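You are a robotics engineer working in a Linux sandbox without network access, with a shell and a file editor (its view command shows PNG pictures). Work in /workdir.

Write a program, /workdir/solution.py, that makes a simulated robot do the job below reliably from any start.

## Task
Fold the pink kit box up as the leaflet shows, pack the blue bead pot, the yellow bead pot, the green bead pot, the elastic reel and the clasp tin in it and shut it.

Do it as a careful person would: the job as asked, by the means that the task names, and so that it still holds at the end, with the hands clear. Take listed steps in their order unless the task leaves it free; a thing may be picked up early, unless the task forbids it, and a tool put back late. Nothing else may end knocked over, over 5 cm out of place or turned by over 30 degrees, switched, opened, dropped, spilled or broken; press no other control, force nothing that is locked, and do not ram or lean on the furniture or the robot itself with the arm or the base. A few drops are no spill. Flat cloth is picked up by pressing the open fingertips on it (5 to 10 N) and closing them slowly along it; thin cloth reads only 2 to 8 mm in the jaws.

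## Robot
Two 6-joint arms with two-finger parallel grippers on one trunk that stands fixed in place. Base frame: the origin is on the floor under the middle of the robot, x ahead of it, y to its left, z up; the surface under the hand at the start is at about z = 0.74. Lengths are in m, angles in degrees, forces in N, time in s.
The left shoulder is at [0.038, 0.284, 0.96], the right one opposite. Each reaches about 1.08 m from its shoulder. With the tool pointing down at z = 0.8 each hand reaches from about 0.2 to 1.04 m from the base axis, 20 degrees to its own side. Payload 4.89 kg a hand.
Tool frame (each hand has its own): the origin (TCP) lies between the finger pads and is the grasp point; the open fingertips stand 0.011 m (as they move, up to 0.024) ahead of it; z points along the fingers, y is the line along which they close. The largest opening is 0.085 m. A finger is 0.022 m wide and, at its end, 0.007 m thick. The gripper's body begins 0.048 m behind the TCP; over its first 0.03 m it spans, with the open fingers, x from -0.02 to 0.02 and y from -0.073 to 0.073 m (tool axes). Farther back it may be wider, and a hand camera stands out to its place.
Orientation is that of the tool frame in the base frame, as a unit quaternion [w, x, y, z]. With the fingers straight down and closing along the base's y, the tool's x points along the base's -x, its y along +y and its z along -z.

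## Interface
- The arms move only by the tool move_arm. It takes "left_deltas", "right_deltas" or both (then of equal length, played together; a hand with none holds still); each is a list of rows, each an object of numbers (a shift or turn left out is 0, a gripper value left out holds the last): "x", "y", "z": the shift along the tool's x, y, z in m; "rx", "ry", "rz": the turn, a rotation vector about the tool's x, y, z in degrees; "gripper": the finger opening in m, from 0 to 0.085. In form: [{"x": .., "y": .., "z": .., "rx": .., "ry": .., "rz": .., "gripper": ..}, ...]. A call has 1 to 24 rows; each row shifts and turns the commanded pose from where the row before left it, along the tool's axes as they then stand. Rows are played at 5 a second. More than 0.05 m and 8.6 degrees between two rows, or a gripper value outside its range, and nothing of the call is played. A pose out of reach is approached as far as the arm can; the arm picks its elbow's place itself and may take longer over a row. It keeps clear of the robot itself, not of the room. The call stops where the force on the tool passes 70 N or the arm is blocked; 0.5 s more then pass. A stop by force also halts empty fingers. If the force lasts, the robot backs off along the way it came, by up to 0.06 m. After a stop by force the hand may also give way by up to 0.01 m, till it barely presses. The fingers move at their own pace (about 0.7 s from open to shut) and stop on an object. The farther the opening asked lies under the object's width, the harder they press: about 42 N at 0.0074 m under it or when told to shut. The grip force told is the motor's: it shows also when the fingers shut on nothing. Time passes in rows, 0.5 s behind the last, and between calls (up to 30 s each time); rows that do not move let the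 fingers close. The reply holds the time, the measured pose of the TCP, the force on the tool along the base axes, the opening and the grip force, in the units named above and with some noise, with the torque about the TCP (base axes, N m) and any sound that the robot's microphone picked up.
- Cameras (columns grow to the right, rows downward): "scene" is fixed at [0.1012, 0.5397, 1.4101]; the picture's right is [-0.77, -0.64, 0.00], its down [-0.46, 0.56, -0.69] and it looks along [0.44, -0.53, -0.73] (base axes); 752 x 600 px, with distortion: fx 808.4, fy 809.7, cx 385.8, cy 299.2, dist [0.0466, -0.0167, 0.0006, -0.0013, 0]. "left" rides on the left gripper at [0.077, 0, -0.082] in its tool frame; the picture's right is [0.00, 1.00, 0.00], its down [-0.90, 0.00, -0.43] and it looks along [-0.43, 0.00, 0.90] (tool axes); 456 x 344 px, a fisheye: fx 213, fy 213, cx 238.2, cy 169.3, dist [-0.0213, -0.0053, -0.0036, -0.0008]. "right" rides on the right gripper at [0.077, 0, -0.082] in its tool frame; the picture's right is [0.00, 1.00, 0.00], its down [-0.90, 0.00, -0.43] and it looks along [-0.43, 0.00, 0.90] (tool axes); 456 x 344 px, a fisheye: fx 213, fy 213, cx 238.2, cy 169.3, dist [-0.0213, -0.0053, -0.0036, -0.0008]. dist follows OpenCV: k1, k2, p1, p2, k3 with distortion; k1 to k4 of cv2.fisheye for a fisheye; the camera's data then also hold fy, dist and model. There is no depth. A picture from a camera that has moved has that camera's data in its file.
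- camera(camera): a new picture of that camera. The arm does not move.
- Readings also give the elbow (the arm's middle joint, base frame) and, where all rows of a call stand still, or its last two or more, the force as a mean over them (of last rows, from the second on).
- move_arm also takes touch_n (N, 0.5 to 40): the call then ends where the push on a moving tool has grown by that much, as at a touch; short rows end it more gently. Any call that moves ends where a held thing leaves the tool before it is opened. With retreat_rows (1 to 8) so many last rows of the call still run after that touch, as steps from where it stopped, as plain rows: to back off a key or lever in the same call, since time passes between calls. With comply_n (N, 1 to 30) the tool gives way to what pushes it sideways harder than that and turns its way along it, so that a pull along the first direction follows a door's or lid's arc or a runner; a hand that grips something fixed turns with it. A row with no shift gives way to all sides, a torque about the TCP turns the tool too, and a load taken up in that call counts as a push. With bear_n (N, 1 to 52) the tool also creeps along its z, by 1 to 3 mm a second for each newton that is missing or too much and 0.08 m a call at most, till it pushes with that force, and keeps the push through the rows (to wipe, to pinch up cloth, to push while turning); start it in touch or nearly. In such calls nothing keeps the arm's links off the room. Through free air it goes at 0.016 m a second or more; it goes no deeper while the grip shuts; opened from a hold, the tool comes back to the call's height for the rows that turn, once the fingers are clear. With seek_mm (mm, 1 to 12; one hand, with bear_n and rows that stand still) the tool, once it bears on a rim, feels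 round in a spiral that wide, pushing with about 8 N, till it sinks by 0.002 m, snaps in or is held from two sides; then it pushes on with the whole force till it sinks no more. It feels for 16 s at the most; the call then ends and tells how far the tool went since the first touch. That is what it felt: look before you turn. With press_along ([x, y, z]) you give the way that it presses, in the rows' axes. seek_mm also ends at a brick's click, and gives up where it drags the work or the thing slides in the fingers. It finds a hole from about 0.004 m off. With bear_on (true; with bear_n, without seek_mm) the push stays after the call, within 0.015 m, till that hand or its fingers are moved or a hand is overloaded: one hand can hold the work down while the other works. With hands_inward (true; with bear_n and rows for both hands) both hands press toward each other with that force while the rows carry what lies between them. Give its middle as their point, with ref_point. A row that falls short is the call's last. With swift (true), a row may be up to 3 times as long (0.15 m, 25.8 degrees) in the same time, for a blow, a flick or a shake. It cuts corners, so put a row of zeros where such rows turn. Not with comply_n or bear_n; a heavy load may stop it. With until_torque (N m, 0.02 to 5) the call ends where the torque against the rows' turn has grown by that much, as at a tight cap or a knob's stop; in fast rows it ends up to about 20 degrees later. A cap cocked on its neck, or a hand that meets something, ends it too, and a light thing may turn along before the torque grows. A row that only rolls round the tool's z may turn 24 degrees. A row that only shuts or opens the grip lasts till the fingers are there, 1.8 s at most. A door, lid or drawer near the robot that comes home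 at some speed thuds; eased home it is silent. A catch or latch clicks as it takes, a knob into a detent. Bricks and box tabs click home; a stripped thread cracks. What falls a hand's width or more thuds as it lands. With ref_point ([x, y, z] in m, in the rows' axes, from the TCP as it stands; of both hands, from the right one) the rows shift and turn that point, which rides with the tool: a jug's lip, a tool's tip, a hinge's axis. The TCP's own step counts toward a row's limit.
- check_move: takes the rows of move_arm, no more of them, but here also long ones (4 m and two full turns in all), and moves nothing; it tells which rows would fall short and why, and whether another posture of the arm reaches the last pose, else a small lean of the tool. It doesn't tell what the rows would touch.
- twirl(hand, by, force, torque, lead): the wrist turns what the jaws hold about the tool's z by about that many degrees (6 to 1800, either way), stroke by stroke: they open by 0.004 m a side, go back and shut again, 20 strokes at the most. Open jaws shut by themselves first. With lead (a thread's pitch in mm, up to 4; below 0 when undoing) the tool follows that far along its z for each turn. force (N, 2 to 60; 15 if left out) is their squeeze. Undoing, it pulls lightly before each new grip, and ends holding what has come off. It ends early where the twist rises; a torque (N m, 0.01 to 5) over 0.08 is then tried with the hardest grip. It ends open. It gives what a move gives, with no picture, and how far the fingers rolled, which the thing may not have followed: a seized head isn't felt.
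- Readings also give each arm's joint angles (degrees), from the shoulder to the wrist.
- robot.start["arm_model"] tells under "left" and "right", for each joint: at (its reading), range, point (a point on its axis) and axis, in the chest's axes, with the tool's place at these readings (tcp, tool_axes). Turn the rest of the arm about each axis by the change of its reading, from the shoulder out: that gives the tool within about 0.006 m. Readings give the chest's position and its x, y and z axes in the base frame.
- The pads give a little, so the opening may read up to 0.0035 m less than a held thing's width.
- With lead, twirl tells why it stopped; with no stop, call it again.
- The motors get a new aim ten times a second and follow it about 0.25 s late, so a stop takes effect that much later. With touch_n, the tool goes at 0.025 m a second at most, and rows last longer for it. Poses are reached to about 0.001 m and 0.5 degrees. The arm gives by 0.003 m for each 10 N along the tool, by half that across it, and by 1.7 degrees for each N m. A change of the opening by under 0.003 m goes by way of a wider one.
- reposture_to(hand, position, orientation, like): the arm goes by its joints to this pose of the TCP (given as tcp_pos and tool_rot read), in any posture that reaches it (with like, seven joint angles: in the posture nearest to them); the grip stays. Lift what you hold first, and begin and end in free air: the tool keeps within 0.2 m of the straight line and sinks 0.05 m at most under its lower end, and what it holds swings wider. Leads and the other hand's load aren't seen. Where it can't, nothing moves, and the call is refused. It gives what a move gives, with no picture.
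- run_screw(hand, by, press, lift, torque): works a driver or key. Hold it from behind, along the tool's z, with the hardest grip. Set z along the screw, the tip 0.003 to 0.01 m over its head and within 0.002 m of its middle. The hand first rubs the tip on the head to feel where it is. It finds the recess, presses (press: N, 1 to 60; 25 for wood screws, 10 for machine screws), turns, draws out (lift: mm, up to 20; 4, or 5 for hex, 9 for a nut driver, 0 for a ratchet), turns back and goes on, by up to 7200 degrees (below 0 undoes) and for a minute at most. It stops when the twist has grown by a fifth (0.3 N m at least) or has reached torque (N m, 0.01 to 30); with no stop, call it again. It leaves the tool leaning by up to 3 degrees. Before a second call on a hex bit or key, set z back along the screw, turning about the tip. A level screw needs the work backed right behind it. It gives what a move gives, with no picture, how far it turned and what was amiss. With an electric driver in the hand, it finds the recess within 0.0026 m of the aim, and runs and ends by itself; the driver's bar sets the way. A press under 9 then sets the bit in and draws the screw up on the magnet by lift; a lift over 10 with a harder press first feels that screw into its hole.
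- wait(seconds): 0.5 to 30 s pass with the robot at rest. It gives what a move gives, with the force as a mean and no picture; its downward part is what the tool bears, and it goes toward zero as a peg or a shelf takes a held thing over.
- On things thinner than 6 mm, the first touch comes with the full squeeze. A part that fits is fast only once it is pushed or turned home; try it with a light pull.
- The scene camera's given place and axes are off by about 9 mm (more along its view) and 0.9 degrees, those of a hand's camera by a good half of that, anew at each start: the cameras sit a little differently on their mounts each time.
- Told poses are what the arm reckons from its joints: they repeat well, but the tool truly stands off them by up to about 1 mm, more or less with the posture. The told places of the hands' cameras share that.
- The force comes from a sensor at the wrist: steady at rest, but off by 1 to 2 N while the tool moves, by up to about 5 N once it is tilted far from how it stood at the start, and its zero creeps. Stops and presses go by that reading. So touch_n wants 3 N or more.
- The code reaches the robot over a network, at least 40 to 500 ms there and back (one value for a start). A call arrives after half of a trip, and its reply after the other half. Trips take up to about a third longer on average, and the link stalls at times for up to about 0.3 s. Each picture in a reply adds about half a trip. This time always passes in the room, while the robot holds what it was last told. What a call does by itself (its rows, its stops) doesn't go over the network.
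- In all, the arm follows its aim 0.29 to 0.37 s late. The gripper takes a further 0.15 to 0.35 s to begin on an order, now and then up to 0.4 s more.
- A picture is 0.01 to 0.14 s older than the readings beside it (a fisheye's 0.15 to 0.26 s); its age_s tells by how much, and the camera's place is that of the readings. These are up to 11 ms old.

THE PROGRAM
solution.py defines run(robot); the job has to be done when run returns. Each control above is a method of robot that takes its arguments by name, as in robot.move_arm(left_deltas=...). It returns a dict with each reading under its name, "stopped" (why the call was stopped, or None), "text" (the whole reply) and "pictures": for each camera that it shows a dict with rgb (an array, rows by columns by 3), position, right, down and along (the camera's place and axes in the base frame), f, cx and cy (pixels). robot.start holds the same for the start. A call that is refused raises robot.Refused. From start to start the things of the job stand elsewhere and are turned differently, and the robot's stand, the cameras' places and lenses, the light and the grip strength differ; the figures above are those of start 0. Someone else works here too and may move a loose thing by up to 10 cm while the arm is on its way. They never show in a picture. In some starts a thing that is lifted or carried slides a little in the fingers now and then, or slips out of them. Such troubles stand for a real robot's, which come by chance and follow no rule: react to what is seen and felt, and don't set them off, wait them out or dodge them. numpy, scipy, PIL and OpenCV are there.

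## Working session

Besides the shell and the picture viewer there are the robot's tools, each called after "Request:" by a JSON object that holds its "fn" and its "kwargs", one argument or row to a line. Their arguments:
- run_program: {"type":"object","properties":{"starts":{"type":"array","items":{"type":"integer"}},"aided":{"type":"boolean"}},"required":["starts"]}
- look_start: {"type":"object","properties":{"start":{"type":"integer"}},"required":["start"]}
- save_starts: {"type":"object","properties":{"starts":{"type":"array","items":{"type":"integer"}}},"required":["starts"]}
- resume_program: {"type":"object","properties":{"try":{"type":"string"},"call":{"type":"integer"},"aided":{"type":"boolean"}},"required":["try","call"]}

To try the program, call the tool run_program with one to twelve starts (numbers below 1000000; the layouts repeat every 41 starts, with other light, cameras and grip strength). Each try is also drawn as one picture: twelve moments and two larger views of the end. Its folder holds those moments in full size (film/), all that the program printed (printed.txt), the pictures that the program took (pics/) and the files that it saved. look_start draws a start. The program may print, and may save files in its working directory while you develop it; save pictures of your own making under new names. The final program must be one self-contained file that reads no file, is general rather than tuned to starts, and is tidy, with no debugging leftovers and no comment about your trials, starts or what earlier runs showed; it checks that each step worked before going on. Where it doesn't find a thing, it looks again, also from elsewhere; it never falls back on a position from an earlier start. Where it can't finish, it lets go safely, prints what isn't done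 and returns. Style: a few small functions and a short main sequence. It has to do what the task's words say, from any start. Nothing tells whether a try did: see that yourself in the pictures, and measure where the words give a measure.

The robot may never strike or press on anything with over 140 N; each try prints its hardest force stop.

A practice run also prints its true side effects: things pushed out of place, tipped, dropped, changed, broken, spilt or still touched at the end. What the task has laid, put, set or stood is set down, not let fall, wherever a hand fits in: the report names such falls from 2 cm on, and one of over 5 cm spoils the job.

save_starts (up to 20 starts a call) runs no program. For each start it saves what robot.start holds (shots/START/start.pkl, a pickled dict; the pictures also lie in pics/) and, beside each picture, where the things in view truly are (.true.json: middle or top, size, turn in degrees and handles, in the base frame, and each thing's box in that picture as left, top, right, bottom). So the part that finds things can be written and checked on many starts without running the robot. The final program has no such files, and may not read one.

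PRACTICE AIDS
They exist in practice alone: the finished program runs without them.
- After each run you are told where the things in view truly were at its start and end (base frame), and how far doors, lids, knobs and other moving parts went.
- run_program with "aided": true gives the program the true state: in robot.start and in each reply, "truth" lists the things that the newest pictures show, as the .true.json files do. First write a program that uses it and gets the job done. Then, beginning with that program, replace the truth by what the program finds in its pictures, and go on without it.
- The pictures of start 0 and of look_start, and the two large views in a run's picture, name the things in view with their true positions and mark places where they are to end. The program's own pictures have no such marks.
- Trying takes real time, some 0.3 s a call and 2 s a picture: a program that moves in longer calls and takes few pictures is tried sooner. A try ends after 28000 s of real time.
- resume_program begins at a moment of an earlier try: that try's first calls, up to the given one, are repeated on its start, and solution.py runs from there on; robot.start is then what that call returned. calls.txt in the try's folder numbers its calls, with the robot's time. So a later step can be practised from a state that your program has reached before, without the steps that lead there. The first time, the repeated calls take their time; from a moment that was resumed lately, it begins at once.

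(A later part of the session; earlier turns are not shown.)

```bash
cd /workdir; cat dev/src/a_geo.py dev/src/b_see.py
```

```text
"""Fold the pink kit box, pack the five things in it and shut it.

Poses are 4 x 4 matrices.  The box frame lies on the table under the middle of
the box's floor, with y toward the lid and z up.  One hand holds the card down
while the other folds; which hand does what is planned anew for each fold.
"""
from itertools import product

import cv2
import numpy as np
from scipy import ndimage
from scipy.optimize import least_squares
from scipy.spatial import cKDTree
from scipy.spatial.distance import cdist
from scipy.spatial.transform import Rotation

X, Y, Z = np.eye(3)
TABLE = 0.74        # height of the table top
CARD = 0.0026       # thickness of the card
TIP = 0.0235        # how far the shut fingertips stand ahead of the TCP
HOVER = 0.1         # height at which the fingertips pass over the walls
HANDS = {'left': 1, 'right': -1}
SIDES = {'right': 1, 'left': -1}

# For each thing: its width between the jaws and its width across them.
THINGS = {
    'blue bead pot': (0.037, 0.037),
    'yellow bead pot': (0.037, 0.037),
    'green bead pot': (0.037, 0.037),
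    'elastic reel': (0.044, 0.044),
    'clasp tin': (0.051, 0.035),
}
THING_HEIGHT = 0.017


class Trouble(Exception):
    """A step did not go as it should."""


# ---------------------------------------------------------------- geometry

def sin(degrees):
    return np.sin(np.radians(degrees))


def cos(degrees):
    return np.cos(np.radians(degrees))


def norm(vectors):
    return np.linalg.norm(vectors, axis=-1)


def unit(vectors):
    return vectors / (norm(vectors)[..., None] + 1e-12)


def shift(x=0.0, y=0.0, z=0.0):
    pose = np.eye(4)
    pose[:3, 3] = x, y, z
    return pose


def turn(axis, degrees, about=(0, 0, 0)):
    pose = np.eye(4)
    pose[:3, :3] = cv2.Rodrigues(np.radians(degrees) * np.asarray(axis, float))[0]
    pose[:3, 3] = about - pose[:3, :3] @ about
    return pose


def carry(pose, points):
    return np.asarray(points) @ pose[:3, :3].T + pose[:3, 3]


def grid(xs, ys):
    return np.array([(x, y, 0.0) for x, y in product(xs, ys)])


def tool(point, yaw=0, lean=(0, 0), at=(0, 0, TIP)):
    """A tool that points down with its own point `at` on `point`.

    Its x axis points to `yaw`; its wrist leans toward x and y by `lean`.
    """
    return (shift(*point) @ turn((-lean[1], lean[0], 0), 1) @ turn(Z, yaw)
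            @ turn(X, 180) @ shift(*-np.asarray(at)))


# ---------------------------------------------------------------- the box

class Panel:
    """A flat piece of the blank; its crease's frame has x pointing across it."""

    def __init__(self, parent, hinge, heading, corners):
        self.parent = parent
        self.crease = shift(*hinge) @ turn(Z, heading)
        corners = np.array([(x, y, CARD / 2) for x, y in corners])
        if cv2.contourArea(np.float32(corners[:, :2]), oriented=True) < 0:
            corners = corners[::-1]
        sides = [np.linspace(a, b, int(norm(b - a) / 0.008) + 1, endpoint=False)
                 for a, b in zip(corners, np.roll(corners, -1, axis=0))]
        self.outline = np.vstack(sides)
        self.reach = carry(np.linalg.inv(self.crease), corners)[:, 0].max()

    def folded(self, angle):
        return turn(-self.crease[:3, 1], angle, self.crease[:3, 3] + Z * CARD / 2)


def cut_blank():
    def whole(*half):
        return list(half) + [(-x, y) for x, y in half[::-1]]

    panels = {
        'floor': Panel(None, (0, 0), 0, whole((.0765, -.0815), (.0765, .0818))),
        'front wall': Panel('floor', (0, -.0815), -90, whole((.078, -.1315), (.078, -.0815))),
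        'wall top': Panel('front wall', (0, -.1315), -90, whole((.074, -.1384), (.074, -.1315))),
        'inner wall': Panel('wall top', (0, -.1384), -90, whole(
            (.023, -.1865), (.028, -.1895), (.057, -.1895), (.061, -.1865), (.071, -.1865),
            (.074, -.1384))),
        'back wall': Panel('floor', (0, .0818), 90, whole((.076, .0818), (.076, .1319))),
        'lid': Panel('back wall', (0, .1319), 90, whole((.072, .1319), (.072, .2846))),
        'flap': Panel('lid', (0, .2846), 90, whole((.0665, .2846), (.055, .326))),
    }
    side = np.array([(.0765, -.078), (.1267, -.078), (.1267, .078), (.0765, .078)])
    ear = np.array([(.0803, .078), (.1245, .078), (.1245, .117), (.114, .1365), (.0803, .1365)])
    wing = np.array([(.072, .139), (.08, .14), (.087, .144), (.097, .154), (.1055, .167),
                     (.1135, .183), (.1135, .261), (.072, .279)])
    for name, sx in SIDES.items():
        panels[f'{name} side'] = Panel('floor', (sx * .0765, 0), 90 - 90 * sx, side * (sx, 1))
        panels[f'{name} wing'] = Panel('lid', (sx * .072, .222), 90 - 90 * sx, wing * (sx, 1))
        for end, sy in (('front', -1), ('back', 1)):
            panels[f'{name} {end} ear'] = Panel(f'{name} side', (sx * .1, sy * .078), 90 * sy,
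                                                ear * (sx, sy))
    return panels


PANELS = cut_blank()


class Box:
    """Where the box is and how far each of its creases is bent."""

    def __init__(self, pose, angles=()):
        self.pose = pose
        self.angles = {**dict.fromkeys(PANELS, 0.0), **dict(angles)}

    def bent(self, angles):
        return Box(self.pose, {**self.angles, **angles})

    def frames(self):
        frames = {}
        for name, panel in PANELS.items():
            frames[name] = frames.get(panel.parent, self.pose) @ panel.folded(self.angles[name])
        return frames

    def outlines(self):
        return {name: carry(frame, PANELS[name].outline) for name, frame in self.frames().items()}

    def raised(self, without=()):
        """Points on all card that stands up from the table."""
        points = np.vstack([line.mean(0) + share * (line - line.mean(0))
                            for name, line in self.outlines().items() if name not in without
                            for share in (1, 0.65, 0.3)])
        return points[points[:, 2] > TABLE + 0.012]


# ---------------------------------------------------------------- seeing

def sample(image, pixels):
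    """The image's values at rows of (column, row) places, 0 outside it."""
    return cv2.remap(np.float32(image), np.float32(pixels), None, cv2.INTER_LINEAR)


def disc(size):
    return cv2.getStructuringElement(cv2.MORPH_ELLIPSE, (size, size))


class Picture:
    """A hand camera's picture; `mount` corrects the camera's told place."""

    def __init__(self, data, mount):
        self.data, self.mount = data, mount
        self.told = np.eye(4)
        self.told[:3] = np.transpose([data[key] for key in ('right', 'down', 'along', 'position')])
        rgb = cv2.GaussianBlur(np.float32(data['rgb']), (0, 0), 0.7) + 4
        self.red = rgb[..., 0]
        self.lit = rgb.max(axis=2) > 45
        self.hidden = np.zeros(self.red.shape, np.uint8)
        tint = cv2.GaussianBlur(np.log(rgb[..., ::2] / rgb[..., 1:2]), (0, 0), 0.7)
        bluish = self.lit & (tint[..., 0] < -0.12) & (tint[..., 1] > 0.03)
        # How much redder and bluer than the table each pixel is.
        self.tint = tint - (np.median(tint[bluish], axis=0) if bluish.any() else (-0.22, 0.14))
        redder, bluer = self.tint[..., 0], self.tint[..., 1]
        self.pink = self.lit & (redder + bluer > 0.15) & (redder > 0.14) & (bluer > -0.17)
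        self.table = self.lit & (abs(redder + bluer) < 0.11) & (abs(bluer - redder - 0.06) < 0.2)

    def frame(self):
        return self.told @ shift(*self.mount[:3]) @ turn(self.mount[3:], 1)

    def pixels(self, points):
        local = carry(np.linalg.inv(self.frame()), points)
        off_axis = norm(local[..., :2]) + 1e-9
        angle = np.minimum(np.arctan2(off_axis, local[..., 2]), 1.5)
        bent = angle * np.polyval([*self.data['dist'][3::-1], 1], angle ** 2)
        focal, centre = (self.data['f'], self.data['fy']), (self.data['cx'], self.data['cy'])
        return centre + local[..., :2] * (bent / off_axis)[..., None] * focal

    def blot_out(self, centres, radii):
        """Takes what these balls hide for neither card nor table."""
        for pixel, radius, away in zip(self.pixels(centres), radii, norm(centres - self.told[:3, 3])):
            if away > 0.05:
                cv2.circle(self.hidden, np.int32(pixel), int(1.4 * self.data['f'] * radius / away), 1, -1)
        self.pink[self.hidden > 0] = self.table[self.hidden > 0] = False


class Chart:
    """A square grid over the table, to draw pictures on as seen from above."""

    def __init__(self, centre, half, pitch):
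        self.corner, self.pitch = np.asarray(centre[:2]) - half, pitch
        self.size = int(2 * half / pitch)

    def cells(self, points):
        return (np.asarray(points)[..., :2] - self.corner) / self.pitch

    def places(self, cells, height=0.0):
        flat = self.corner + np.asarray(cells) * self.pitch
        return np.concatenate([flat, np.full_like(flat[..., :1], TABLE + height)], axis=-1)

    def points(self, height=0.0):
        return self.places(np.indices((self.size, self.size)).T, height)

    def footprint(self, box):
        mask = np.zeros((self.size, self.size), np.uint8)
        for line in box.outlines().values():
            cv2.fillPoly(mask, [np.int32(self.cells(line) * 16)], 1, shift=4)
        return mask


def search_box(angles, yaws, pictures):
    """The rough pose at which a box, so folded, best covers what is pink."""
    chart, stencil = Chart((0.55, 0), 0.8, 0.006), Chart((0, 0), 0.372, 0.006)
    votes = sum(sample(p.pink - 1.0 * p.table, p.pixels(chart.points())) for p in pictures)
    votes = np.clip(votes, -1, 1)
    finds = []
    for yaw in yaws:
        inside = np.float32(stencil.footprint(Box(turn(Z, yaw), angles)))
        around = cv2.dilate(inside, disc(9)) - inside
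        _, score, _, corner = cv2.minMaxLoc(cv2.matchTemplate(votes, inside - around, cv2.TM_CCORR))
        finds.append((score / inside.sum(), yaw, corner))
    score, yaw, corner = max(finds)
    if score < 0.35:
        return None
    return Box(shift(*chart.places(corner + stencil.cells((0, 0)))) @ turn(Z, yaw), angles)


def faces_seen(box, picture):
    """For each panel: the outline of its face toward the camera, and that in pixels."""
    eye, faces = picture.frame()[:3, 3], {}
    for name, frame in box.frames().items():
        facing = np.sign(carry(np.linalg.inv(frame), eye)[2] - CARD / 2)
        line = (PANELS[name].outline + facing * Z * CARD / 2)[::1 if facing > 0 else -1]
        faces[name] = line, picture.pixels(carry(frame, line))
    return faces


def silhouette(faces, picture):
    mask = np.zeros(picture.red.shape, np.uint8)
    for _, pixels in faces.values():
        cv2.fillPoly(mask, [np.int32(pixels * 16)], 1, shift=4)
    return mask


def match_edges(box, picture, reach):
    """Pairs outline points with the card's edges that lie within `reach` pixels.

    Gives (panel, points on the blank, pixels of the edges, their normals).
    """
    faces = faces_seen(box, picture)
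    inside = silhouette(faces, picture)
    steps = np.arange(-reach, reach + 0.1, 0.25)
    for name, (line, pixels) in faces.items():
        run = np.roll(pixels, -1, axis=0) - pixels
        line, pixels = (line + np.roll(line, -1, axis=0)) / 2, pixels + run / 2
        normals = unit(run[:, ::-1] * (-1, 1))

        def across(image, offsets):
            return sample(image, pixels[:, None] + normals[:, None] * offsets[:, None])

        usable = across(inside, np.arange(2.5, 11, 2)).max(axis=1) < 0.5
        beyond = picture.table
        if name.endswith('ear') and box.angles[name] > 45 and box.angles['wall top'] < 45:
            usable, beyond = abs(line[:, 0]) > 0.115, picture.table | picture.pink
        drop = across(picture.red, steps - 1) - across(picture.red, steps + 1)
        drop *= (across(picture.pink, steps - 2.5) > 0.5) & (across(beyond, steps + 8) > 0.5)
        best = drop.argmax(axis=1)
        found = usable & (drop.max(axis=1) > 12) & (best > 0) & (best < len(steps) - 1)
        if found.any():
            yield name, line[found], (pixels + normals * steps[best, None])[found], normals[found]


def fit_box(box, pictures, loose=(), mounts=()):
    """Fits the box's pose, its `loose` creases and any mounts given to the pictures."""
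    bent = [name for name, angle in box.angles.items() if angle or name in loose]
    doubt = np.array([0.004, 0.004, 1.5] + [8 if name in loose else 1 for name in bent]
                     + [.003, .003, .005, .4, .4, .4] * len(mounts))

    def guess(values, names=bent):
        x, y, yaw, *rest = values * doubt
        for mount, correction in zip(mounts, np.reshape(rest[len(bent):], (-1, 6))):
            mount[:] = correction
        changed = {name: box.angles[name] + change for name, change in zip(bent, rest) if name in names}
        return Box(box.pose @ shift(x, y) @ turn(Z, yaw), {**box.angles, **changed})

    def misses(values):
        frames = guess(values).frames()
        return np.concatenate([[]] + [((picture.pixels(carry(frames[name], line)) - pixels) * normals).sum(axis=1)
                                      for picture, name, line, pixels, normals in matches])

    values = np.zeros(len(doubt))
    for reach in (16, 10, 5, 3):
        matches = [(picture, *match) for picture in pictures
                   for match in match_edges(guess(values), picture, reach)]
        for spread in (reach, reach / 4):
            weights = 1 / np.hypot(1, misses(values) / spread)
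            values = least_squares(lambda v: np.r_[v, weights * misses(v)], values, method='lm', ftol=0.01).x
    return guess(values, loose)


def covered(box, pictures, rim=0):
    """How many pixels show card, and how many table, where the box should be."""
    insides = [cv2.erode(silhouette(faces_seen(box, p), p), disc(2 * rim + 1)) > 0 for p in pictures]
    return np.sum([(p.pink[inside].sum(), p.table[inside].sum()) for p, inside in zip(pictures, insides)], axis=0)


def track_box(box, pictures, loose=(), mounts=()):
    """Fits the box, trying other places and angles of its loose creases too; None if it is not there."""
    def edges_met(rival):
        return sum(len(line) for picture in pictures for _, line, *_ in match_edges(rival, picture, 2))

    def best_of(rivals):
        gains = [covered(rival, pictures) @ (1, -1) + 700 * (rival is box) for rival in [box] + rivals]
        return fit_box(rivals[np.argmax(gains) - 1], pictures, loose) if np.argmax(gains) else box

    box = fit_box(box, pictures, loose, mounts)
    for name in loose:
        box = best_of([box.bent({name: angle}) for angle in range(-20, 151, 10)])
    moved = best_of([Box(box.pose @ shift(*step), box.angles) for step in grid(*[np.arange(-2, 3) * 0.014] * 2)])
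    box = max(box, moved, key=edges_met)
    card, table = covered(box, pictures, rim=3)
    return box if table <= 0.04 * card else None


def rectangle(mask):
    return cv2.minAreaRect(cv2.findNonZero(np.uint8(mask)))


def name_thing(tint, top_sides, contrast):
    """Tells the pots by their colour, the reel and the tin by their white tops."""
    redder, bluer = tint
    short, long = sorted(top_sides)
    if long > 0.058:
        return None
    if bluer > 0.08 and bluer > redder:
        return 'blue bead pot'
    if redder < 0.08:
        return 'green bead pot' if redder + bluer < -0.2 else None
    if bluer < -0.3:
        return 'yellow bead pot' if redder < 0.45 else None
    if contrast < 1.15:
        return None
    if 0.038 < short and long < min(0.05, 1.17 * short):
        return 'elastic reel'
    return 'clasp tin' if 0.027 < short < 0.04 and long > max(0.042, 1.25 * short) else None


def spot_things(picture, box, packed=()):
    """The things in the picture but those `packed`: for each, its pose and how poor the view of it is."""
    eye = picture.frame()[:3, 3]
    chart = Chart(eye, 1.2 * (eye[2] - TABLE), 0.0016)
    points = chart.points(THING_HEIGHT)
    pixels = picture.pixels(points)
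    red, tint = sample(picture.red, pixels), sample(picture.tint, pixels)
    usual = cv2.medianBlur(np.uint8(red.clip(0, 255)), 61)
    card = picture.pink & cv2.dilate(silhouette(faces_seen(box, picture), picture), disc(7))
    ground = (sample(picture.table, pixels) > 0.5) & (red < 1.17 * usual) | (sample(card, pixels) > 0.5)
    for pose in packed:
        ground |= norm(points - carry(box.pose @ pose, Z * THING_HEIGHT)) < 0.023
    odd = cv2.morphologyEx(np.uint8(~ground), cv2.MORPH_CLOSE, disc(3))
    cores, count = ndimage.label(cv2.erode(odd, disc(15)))
    hidden, things = sample(picture.hidden, pixels), {}
    for index in range(1, count + 1):
        blob = cv2.dilate(np.uint8(cores == index), disc(15)) > 0
        if not 0.0008 < blob.sum() * chart.pitch ** 2 < 0.0036 or hidden[blob].mean() > 0.05:
            continue
        around = (cv2.dilate(np.uint8(blob), disc(9)) > 0) & ~blob
        dim, bright = np.percentile(red[blob], (40, 80))
        centre, sides, yaw = rectangle(blob & (red >= 0.9 * dim))
        name = name_thing(tint[blob].mean(axis=0), np.multiply(sides, chart.pitch),
                          bright / (np.median(red[around]) + 1))
        if not name or ground[around].mean() < 0.6:
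            continue
        place = chart.places(centre)
        if name.endswith('pot'):    # top and side together have their middle halfway up
            place = chart.places(rectangle(blob)[0])
            place[:2] += (place - eye)[:2] * THING_HEIGHT / 2 / (eye[2] - TABLE)
        poorness = norm(place - eye) + norm((place - eye)[:2])
        if poorness < things.get(name, (None, np.inf))[1]:
            things[name] = shift(*place) @ turn(Z, yaw + 90 * (sides[0] > sides[1])), poorness
    return things


class Ground:
    """Where the table ends and what else stands on it."""

    def __init__(self, box, pictures):
        self.chart = chart = Chart(box.pose[:3, 3], 0.6, 0.005)
        views = [picture.pixels(chart.points()) for picture in pictures]
        table = sum(sample(p.table, view) for p, view in zip(pictures, views)) > 0.9
        table = cv2.morphologyEx(np.uint8(table), cv2.MORPH_OPEN, disc(3)) > 0
        card = cv2.dilate(chart.footprint(box), disc(3)) > 0
        parts, _ = ndimage.label(table | card)
        free = parts == np.bincount(parts[card]).argmax()
        top = np.zeros(free.shape, np.uint8)
        cv2.fillConvexPoly(top, cv2.convexHull(cv2.findNonZero(np.uint8(free & table))), 1)
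        depth = ndimage.distance_transform_edt
        self.inland = (depth(top) - depth(1 - top)) * chart.pitch
        taken = cv2.morphologyEx(np.uint8((top > 0) & ~free), cv2.MORPH_OPEN, disc(13))
        self.room = (depth(1 - taken) - depth(taken)) * chart.pitch
        # The basket with the orange cloth is low; anything else may lean up high.
        cloth = sum(sample(p.lit & (p.tint[..., 0] - p.tint[..., 1] > 0.9), view)
                    for p, view in zip(pictures, views)) > 0.9
        parts, count = ndimage.label(taken)
        low = np.nan_to_num(ndimage.mean(cloth, parts, range(count + 1))) > 0.3
        heights = np.minimum(0.03 + 1.7 * -self.room, np.where(low[parts], 0.07, 0.28))
        self.clutter = (chart.points() + Z * heights[..., None])[::2, ::2][taken[::2, ::2] > 0]

    def read(self, layer, points):
        return sample(layer, self.chart.cells(points))
```

```bash
cd /workdir; cat dev/src/c_arm.py dev/src/d_cell.py
```

```text
# ---------------------------------------------------------------- the arms

ARM_ROOT = np.array([0.06, 0.42, 0.96])


def arm_axes(hand, wrist, along):
    """For wrist centres and tool directions: the arm's root, its plane and its wrist axis."""
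    side = HANDS[hand]
    root = ARM_ROOT * (1, side, 1)
    away = (wrist - root)[..., :2]
    pan = np.arctan2(away[..., 1], away[..., 0]) + side * np.arcsin(0.134 / norm(away).clip(0.14))
    ahead = np.stack([np.cos(pan), np.sin(pan), 0 * pan], axis=-1)
    outward = side * np.cross(Z, ahead)
    return root, ahead, outward, side * unit(np.cross(along, outward))


def wrist_of(poses):
    return poses[..., :3, 3] - 0.242 * poses[..., :3, 2]


def roll_of(hand, poses):
    """The angle of the last joint."""
    x, along = poses[..., :3, 0], poses[..., :3, 2]
    zero = -arm_axes(hand, wrist_of(poses), along)[3]
    return np.degrees(np.arctan2((np.cross(zero, x) * along).sum(-1), (zero * x).sum(-1)))


def between(hand, start, end, shares):
    """Poses on the way from start to end, with the last joint staying in its range."""
    shares = np.asarray(shares)[:, None]
    poses = start + shares[..., None] * (end - start)
    along = poses[:, :3, 2] = unit(poses[:, :3, 2])
    zero = -arm_axes(hand, wrist_of(poses), along)[3]
    roll = (1 - shares) * roll_of(hand, start) + shares * roll_of(hand, end)
    poses[:, :3, 0] = cos(roll) * zero + sin(roll) * np.cross(along, zero)
    poses[:, :3, 1] = np.cross(along, poses[:, :3, 0])
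    return poses


def rows_between(hand, start, ends):
    """How many rows the way to each end takes at travelling speed."""
    tilt = np.degrees(norm(ends[..., :3, 2] - start[:3, 2]))
    roll = roll_of(hand, ends) - roll_of(hand, start)
    return np.hypot(norm(ends[..., :3, 3] - start[:3, 3]) / 0.04, np.hypot(tilt, roll) / 7.5)


def hand_balls(gap):
    """The hand as balls (x, y, z, radius) in the tool frame."""
    balls = [(0, side * y, height, radius) for side in (-1, 1) for y, height, radius in (
        (gap / 2 + .001, .01, .01), (gap / 2 + .001, .028, .01), (.45 * gap + .016, .058, .017),
        (.2 * gap + .045, .082, .017), (.1 * gap + .04, .105, .018))]
    balls += [(0, 0, .085, .02), (0, 0, .125, .038), (0, 0, .165, .04), (0, 0, .215, .042),
              (.077, 0, .105, .021), (.055, 0, .13, .016), (-.045, 0, .14, .022)]
    return np.array(balls) * (1, 1, -1, 1) + (0, 0, TIP, 0)


def arm_balls(hand, poses, gap):
    """Hand and arm as balls for each pose: centres, radii, and the reach to spare."""
    wrist = wrist_of(poses)
    root, ahead, outward, axis = arm_axes(hand, wrist, poses[..., :3, 2])
    bend = wrist - 0.1 * axis
    far, high = ((bend - root) * ahead).sum(-1), (bend - root)[..., 2]
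    span = np.hypot(far, high)
    rise = np.arctan2(high, far) + np.arccos(((.425 ** 2 + span ** 2 - .392 ** 2) / (.85 * span)).clip(-1, 1))
    elbow = root + 0.425 * (np.cos(rise)[..., None] * ahead + np.sin(rise)[..., None] * Z)
    joints = [wrist, bend, bend + .127 * outward, elbow, elbow - .138 * outward, root - .138 * outward]
    own = hand_balls(gap)
    centres = [poses[..., :3, :3] @ ball[:3] + poses[..., :3, 3] for ball in own]
    radii = list(own[:, 3])
    for a, b, count, radius in zip(joints, joints[1:], (2, 3, 7, 2, 5), (.064, .064, .06, .07, .06)):
        centres += [a + (b - a) * k / count for k in range(count)]
        radii += [radius] * count
    from_trunk = poses[..., 0, 3] - 0.06 * (poses[..., 0, 2] + abs(poses[..., 0, 1])) - 0.185
    spare = np.min([(168 - abs(roll_of(hand, poses))) / 600, 0.8 - span, span - 0.16, far - 0.06, from_trunk], axis=0)
    return np.stack(centres, axis=-2), np.array(radii), spare


def parked(hand):
    return tool((0.4, 0.42 * HANDS[hand], TABLE + 0.3), 180)


class Arms:
    """Moves the hands through poses in the base frame and keeps their readings."""

    def __init__(self, robot):
        self.robot, self.reading = robot, dict(robot.start)
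        self.aim = {hand: self.pose(hand) for hand in HANDS}
        self.gap = dict.fromkeys(HANDS, 0.085)
        self.tare = dict.fromkeys(HANDS, 0.0)
        self.clicks = 0

    def pose(self, hand):
        pose = shift(*self.reading[f'{hand}_tcp_pos'])
        pose[:3, :3] = Rotation.from_quat(np.roll(self.reading[f'{hand}_tool_rot'], -1)).as_matrix()
        return pose

    def force(self, hand):
        return np.array(self.reading.get(f'{hand}_mean force') or self.reading[f'{hand}_wrist_force'])

    def load(self, hand):
        return norm(self.force(hand) - self.tare[hand])

    def opening(self, hand):
        return self.reading[f'{hand}_finger_gap']

    def miss(self, hands):
        return max(norm((self.pose(hand) - self.aim[hand])[:3, 3]) for hand in hands)

    def rows(self, paths, step):
        """Cuts paths of equally many poses into rows of at most `step` metres."""
        rows, now = {hand: [] for hand in paths}, dict(self.aim)
        for poses in zip(*paths.values()):
            moves = [np.linalg.inv(now[hand]) @ pose for hand, pose in zip(paths, poses)]
            spins = [Rotation.from_matrix(move[:3, :3]).as_rotvec(degrees=True) for move in moves]
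            count = 1 + int(max(max(norm(move[:3, 3]) for move in moves) / step, norm(spins).max() / 8.5))
            for hand, move, spin in zip(paths, moves, spins):
                for k in range(count):
                    values = *(move[:3, 3] @ turn(spin, k / count)[:3, :3]), *spin
                    rows[hand].append({key: float(value) / count for key, value
                                       in zip(('x', 'y', 'z', 'rx', 'ry', 'rz'), values)})
            now.update(zip(paths, poses))
        return rows

    def move(self, paths, step=0.049, gaps=(), **options):
        """Plays the paths together; gives False where the hands did not get to their ends."""
        rows = self.rows(paths, step)
        for hand, gap in dict(gaps).items():
            rows[hand][0]['gripper'] = self.gap[hand] = float(gap)
        short = False
        for first in range(0, len(next(iter(rows.values()))), 24):
            chunk = {f'{hand}_deltas': own[first:first + 24] for hand, own in rows.items()}
            self.reading = self.robot.move_arm(**chunk, **options)
            self.clicks += self.reading['text'].count('click')
            short = short or 'out of reach' in self.reading['text']
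            if self.reading['stopped']:
                self.aim_here(HANDS)
                return False
        self.aim.update({hand: path[-1] for hand, path in paths.items()})
        return not short or self.aim_here(paths) < 0.015

    def aim_here(self, hands):
        """Takes the hands' places for their aims; gives how far off those were."""
        miss = self.miss(hands)
        self.aim.update({hand: self.pose(hand) for hand in hands})
        return miss

    def follow(self, paths, **options):
        if not self.move(paths, **options):
            raise Trouble(self.reading['stopped'] or 'the arm does not reach that far')

    def settle(self, hands):
        """Zeroes the force of hands that rest in free air, and any drift of their aim."""
        if self.miss(hands) > 0.003:
            self.wait(1)
            self.aim_here(hands)
        self.tare.update({hand: self.force(hand) for hand in hands})

    def land(self, poses):
        """Takes hands straight down to their poses, feeling their way over the last of it."""
        self.follow({hand: [shift(z=0.022) @ pose] * 3 for hand, pose in poses.items()}, step=0.03)
        self.settle(poses)
        self.follow({hand: [pose] for hand, pose in poses.items()}, step=0.005, touch_n=15)

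    def wait(self, seconds):
        self.reading = self.robot.wait(seconds=seconds)


# ---------------------------------------------------------------- planning

TRUNK = np.array([(x, y / 50, z) for y in range(-25, 26) for x, z in ((.15, .76), (.15, .8), (.11, .8))])
HALF_TURNS = [turn(Z, 0), turn(Z, 180)]


def crowding(clearance):
    """The cost of passing something this closely."""
    return 20 * np.exp(-np.maximum(clearance, -0.05) / 0.007)


def pressing(points, leans=(20, 30, 40)):
    """All the ways for a shut hand to stand on one of the points."""
    poses = []
    for lean in [(0, 0)] + [(k * cos(to), k * sin(to)) for k in leans for to in range(0, 360, 30)]:
        for yaw in range(0, 360, 30):
            up = tool((0, 0, 0), yaw, lean)[2, :2].round(2)
            poses.append(tool((0, 0, 0), yaw, lean, at=(*(-np.sign(up) * (0.011, 0.006)), TIP)))
    return np.concatenate([shift(*point) @ poses for point in points])


class Job:
    """A hand at work in a frame that rides on the box."""

    def __init__(self, cell, hand, frame, spin):
        self.cell, self.hand, self.frame, self.spin = cell, hand, frame, spin

    def path(self, poses):
        return [self.cell.box.pose @ self.frame @ pose @ self.spin for pose in poses]

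    def move(self, poses, **options):
        self.cell.arms.follow({self.hand: self.path(poses)}, **options)

    def push(self, poses, **options):
        """Moves, stands still and gives the force that the hand then meets."""
        self.move(poses + poses[-1:] * 3, **options)
        return self.cell.arms.load(self.hand)

    def land(self, pose):
        self.cell.arms.land({self.hand: self.path([pose])[0]})

    def grip(self, gap):
        arms = self.cell.arms
        arms.move({self.hand: [arms.aim[self.hand]]}, gaps={self.hand: gap})
        return arms.opening(self.hand)


class Cell:
    """The robot and what it knows of the box, the things and the table."""

    def __init__(self, robot):
        self.arms = Arms(robot)
        self.mounts = {hand: np.zeros(6) for hand in HANDS}
        self.box = self.ground = self.holder = self.job = None
        self.things, self.packed, self.touched, self.failed = {}, {}, (), []

    def picture(self, hand):
        arms = self.arms
        picture = Picture(arms.robot.camera(camera=hand)['pictures'][hand], self.mounts[hand])
        fingers = hand_balls(arms.opening(hand))[:10]
        picture.blot_out(carry(arms.pose(hand), fingers[:, :3]), fingers[:, 3])
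        return picture

    def note_things(self, pictures):
        """Keeps the best view of each thing."""
        finds = [find for picture in pictures
                 for find in spot_things(picture, self.box, self.packed.values()).items()]
        seen = {}
        for name, (pose, _) in sorted(finds, key=lambda find: find[1][1]):
            if name not in (*seen, *self.packed) and self.may_stand(name, pose[:3, 3]):
                seen[name] = self.things[name] = pose
        return seen

    def may_stand(self, name, place):
        """Whether the place is on the table and not taken by something else."""
        ground = self.ground
        if ground and ground.read(np.minimum(ground.room, ground.inland), [[place]]) < 0:
            return False
        return all(norm(pose[:3, 3] - place) > 0.02 for own, pose in self.things.items() if own != name)

    def look(self, *hands, loose=()):
        """Brings the box and the things up to date."""
        pictures = [self.picture(hand) for hand in hands]
        box = track_box(self.box, pictures, loose)
        if not box:
            raise Trouble('the box does not look as it should')
        if len(hands) > 1 or abs(box.outlines()['floor'] - self.box.outlines()['floor']).max() > 0.008:
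            self.box = box      # one camera alone tells only a clear move from noise
        self.note_things(pictures)

    def holds(self, points):
        """The ways to press on those of the box's points that the table bears."""
        inland = self.ground.read(self.ground.inland, carry(self.box.pose, points)[None])[0]
        return pressing(np.asarray(points)[inland >= min(0.015, inland.max())] + Z * CARD)

    def obstacles(self, without=(), stages=()):
        """All that a hand must not touch, with the box as it is and as it will be."""
        points = [TRUNK] + ([self.ground.clutter] if self.ground else [])
        if self.box:
            points += [self.box.bent(angles).raised(without) for angles in ({}, *stages)]
        rim = [(0.022 * cos(a), 0.022 * sin(a), THING_HEIGHT) for a in range(0, 360, 30)]
        points += [carry(pose, rim) for name, pose in self.things.items() if name not in without]
        points += [carry(self.box.pose @ pose, rim) for pose in self.packed.values()]
        return cKDTree(np.vstack(points))

    def paths(self, keys, ways):
        """For each way: the key poses, with the way down to them and up again."""
        paths = [Job(self, None, *way).path(keys) for way in ways]
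        return np.array([[lifted(path[0]), *path, lifted(path[-1])] for path in paths])

    def rate(self, hand, paths, gap, obstacles):
        """The cost of each of the paths for this hand, with its balls."""
        centres, radii, spare = arm_balls(hand, paths, gap)
        clearance = obstacles.query(centres, distance_upper_bound=0.12)[0] - radii
        cost = crowding(clearance).max(axis=1).sum(axis=-1) / 2 + crowding(1.5 * spare.min(axis=1))
        cost += 4 * (1 + paths[:, 0, 2, 2])
        return cost + rows_between(hand, self.arms.aim[hand], paths[:, 0]) / 15, centres, radii

    def stands(self, hand, holds, stages):
        """Where the other hand might be meanwhile: the best poses with costs and balls."""
        aim = self.arms.aim[hand]
        if holds is None:
            poses = between(hand, lifted(aim), parked(hand), np.linspace(0, 1, 7))
        else:
            poses = np.array([aim] * (hand == self.holder) + list(self.box.pose @ holds))
        cost, centres, radii = self.rate(hand, poses[:, None], 0, self.obstacles((), stages))
        cost[0] -= 3 * (hand == self.holder)
        best = np.argsort(cost)[:500]
        return poses[best], cost[best], centres[best, 0], radii

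    def choose(self, keys, ways, holds, gap, touched, stages, hands):
        """The hand and the way that do the key poses best, and the other hand's pose."""
        paths, obstacles, options = self.paths(keys, ways), self.obstacles(touched), []
        for hand, later_cost in hands.items():
            cost, centres, radii = self.rate(hand, paths, gap, obstacles)
            cost += later_cost
            poses, extra, others, their_radii = self.stands(other(hand), holds, stages)
            for index in np.argsort(cost)[:6]:
                apart = cdist(others.reshape(-1, 3), centres[index].reshape(-1, 3)) - np.tile(radii, len(keys) + 2)
                apart = (apart.min(axis=1).reshape(len(poses), -1) - their_radii).min(axis=1)
                total = cost[index] + extra + crowding(apart - 0.04 * (holds is None))
                total += 8 * sum(job.hand == hand and np.allclose((job.frame, job.spin), ways[index], atol=0.01)
                                 for job in self.failed if job)
                options.append((total.min(), hand, ways[index], poses[total.argmin()]))
        total, *best = min(options, key=lambda option: option[0])
        if total > 200:
            raise Trouble('there is no room for the hands')
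        return best

    def route_cost(self, paths, obstacles, gaps):
        """How much closer to anything the hands come on the way than at its ends."""
        balls = {hand: arm_balls(hand, np.array(paths.get(hand, [self.arms.aim[hand]])), gaps[hand])
                 for hand in HANDS}
        (left, radii, _), (right, _, _) = balls.values()
        clearances = [(norm(left[:, :, None] - right[:, None]) - radii - radii[:, None]).min(axis=(1, 2))]
        clearances += [(obstacles.query(balls[hand][0], distance_upper_bound=0.12)[0] - radii).min(axis=1)
                       for hand in paths]
        clearances += [balls[hand][2] + 0.02 for hand in paths]
        costs = crowding(np.array(np.broadcast_arrays(*clearances)) - 0.01)
        return (costs.max(axis=1) - costs[:, [0, -1]].max(axis=1)).sum()

    def travel(self, goals, gaps=()):
        """Takes hands through free air to their goals, by a detour if need be."""
        aim, obstacles = self.arms.aim, self.obstacles()
        stops = {hand: {'a': aim[hand], 'A': lifted(aim[hand], 0.26), 'P': parked(hand),
                        'G': lifted(goal, 0.26), 'g': goal} for hand, goal in goals.items()}
        routes = []
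        for codes in product(('aggg', 'aagg', 'aaag', 'aAGg', 'aPPg', 'aPGg', 'aAPg'), repeat=len(goals)):
            paths = {hand: [aim[hand]] for hand in goals}
            for leg in range(3):
                ends = {hand: (stops[hand][code[leg]], stops[hand][code[leg + 1]])
                        for hand, code in zip(goals, codes)}
                count = int(max(rows_between(hand, *ends[hand]) for hand in goals) + 0.999)
                for hand in goals:
                    paths[hand].extend(between(hand, *ends[hand], np.linspace(0, 1, count + 1)[1:]))
            risk = self.route_cost(paths, obstacles, {**self.arms.gap, **dict(gaps)})
            routes.append((risk + len(paths[hand]) / 10, paths))
            if risk < 0.5 and len(routes) == 1:
                break
        paths = min(routes, key=lambda route: route[0])[1]
        self.arms.follow({hand: path[1:] + [goals[hand]] * 2 for hand, path in paths.items()}, gaps=gaps)

    def lift(self, *hands, height=HOVER):
        """Takes hands straight up to where they pass over the walls."""
        aim = self.arms.aim
        paths = {hand: [lifted(aim[hand], height)] for hand in hands
                 if lifted(aim[hand], height)[2, 3] > aim[hand][2, 3] + 0.002}
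        if paths:
            self.arms.move(paths, step=0.03)
        if self.holder in hands:
            self.holder = None

    def begin(self, keys, ways, holds=None, gap=0.0, touched=(), stages=(), hands=None):
        """Brings a hand over the first key pose, the other over a hold or out of the way.

        A way is a frame on the box with a spin of the tool.  `touched` names what
        the working hand may touch, and `stages` the folds that the box will go through.
        `hands` gives those that may work, each with what its ways will cost later on.
        """
        if self.holder and not self.still_holds(holds):
            self.lift(*HANDS)
        hand, way, stand = self.choose(keys, ways, holds, gap, touched, stages, hands or dict.fromkeys(HANDS, 0))
        job, helper = Job(self, hand, *way), other(hand)
        self.job, self.touched = job, touched
        goals, gaps = {hand: lifted(job.path(keys)[0]), helper: lifted(stand)}, {hand: gap, helper: 0}
        if np.allclose(stand, self.arms.aim[helper]):
            del goals[helper]
        self.lift(*goals)
        self.travel(goals, {hand: gaps[hand] for hand in goals if gaps[hand] != self.arms.gap[hand]})
        return job

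    def begin_held(self, keys, ways, holds, press=0.013, **options):
        """Sets a hand down at the first key pose, with the other pressing on one of the holds."""
        job = self.begin(keys, ways, holds, **options)
        self.look(*HANDS)
        if self.holder:
            job.land(keys[0])
            return job
        helper, holds = other(job.hand), self.box.pose @ holds
        hold = holds[abs(holds - self.arms.aim[helper])[:, :2].sum(axis=(1, 2)).argmin()]
        self.arms.land({job.hand: job.path(keys)[0], helper: shift(z=0.004) @ hold})
        self.holder = helper
        self.arms.follow({helper: [shift(z=-press) @ hold] * 3}, step=0.004)
        if self.arms.load(helper) < 1200 * press:
            raise Trouble('the holding hand does not bear on the card')
        return job

    def still_holds(self, holds):
        """Whether the holding hand stands about where one of the holds is."""
        if holds is None:
            return False
        tips = (self.box.pose @ holds @ shift(z=TIP))[:, :3, 3]
        return norm(tips - carry(self.arms.aim[self.holder], Z * TIP)).min() < 0.02


def other(hand):
    return 'right' if hand == 'left' else 'left'


def lifted(pose, height=HOVER):
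    """The pose, raised until the fingertips are at least this far over the table."""
    return shift(z=max(0.0, TABLE + height - carry(pose, Z * TIP)[2])) @ pose
```

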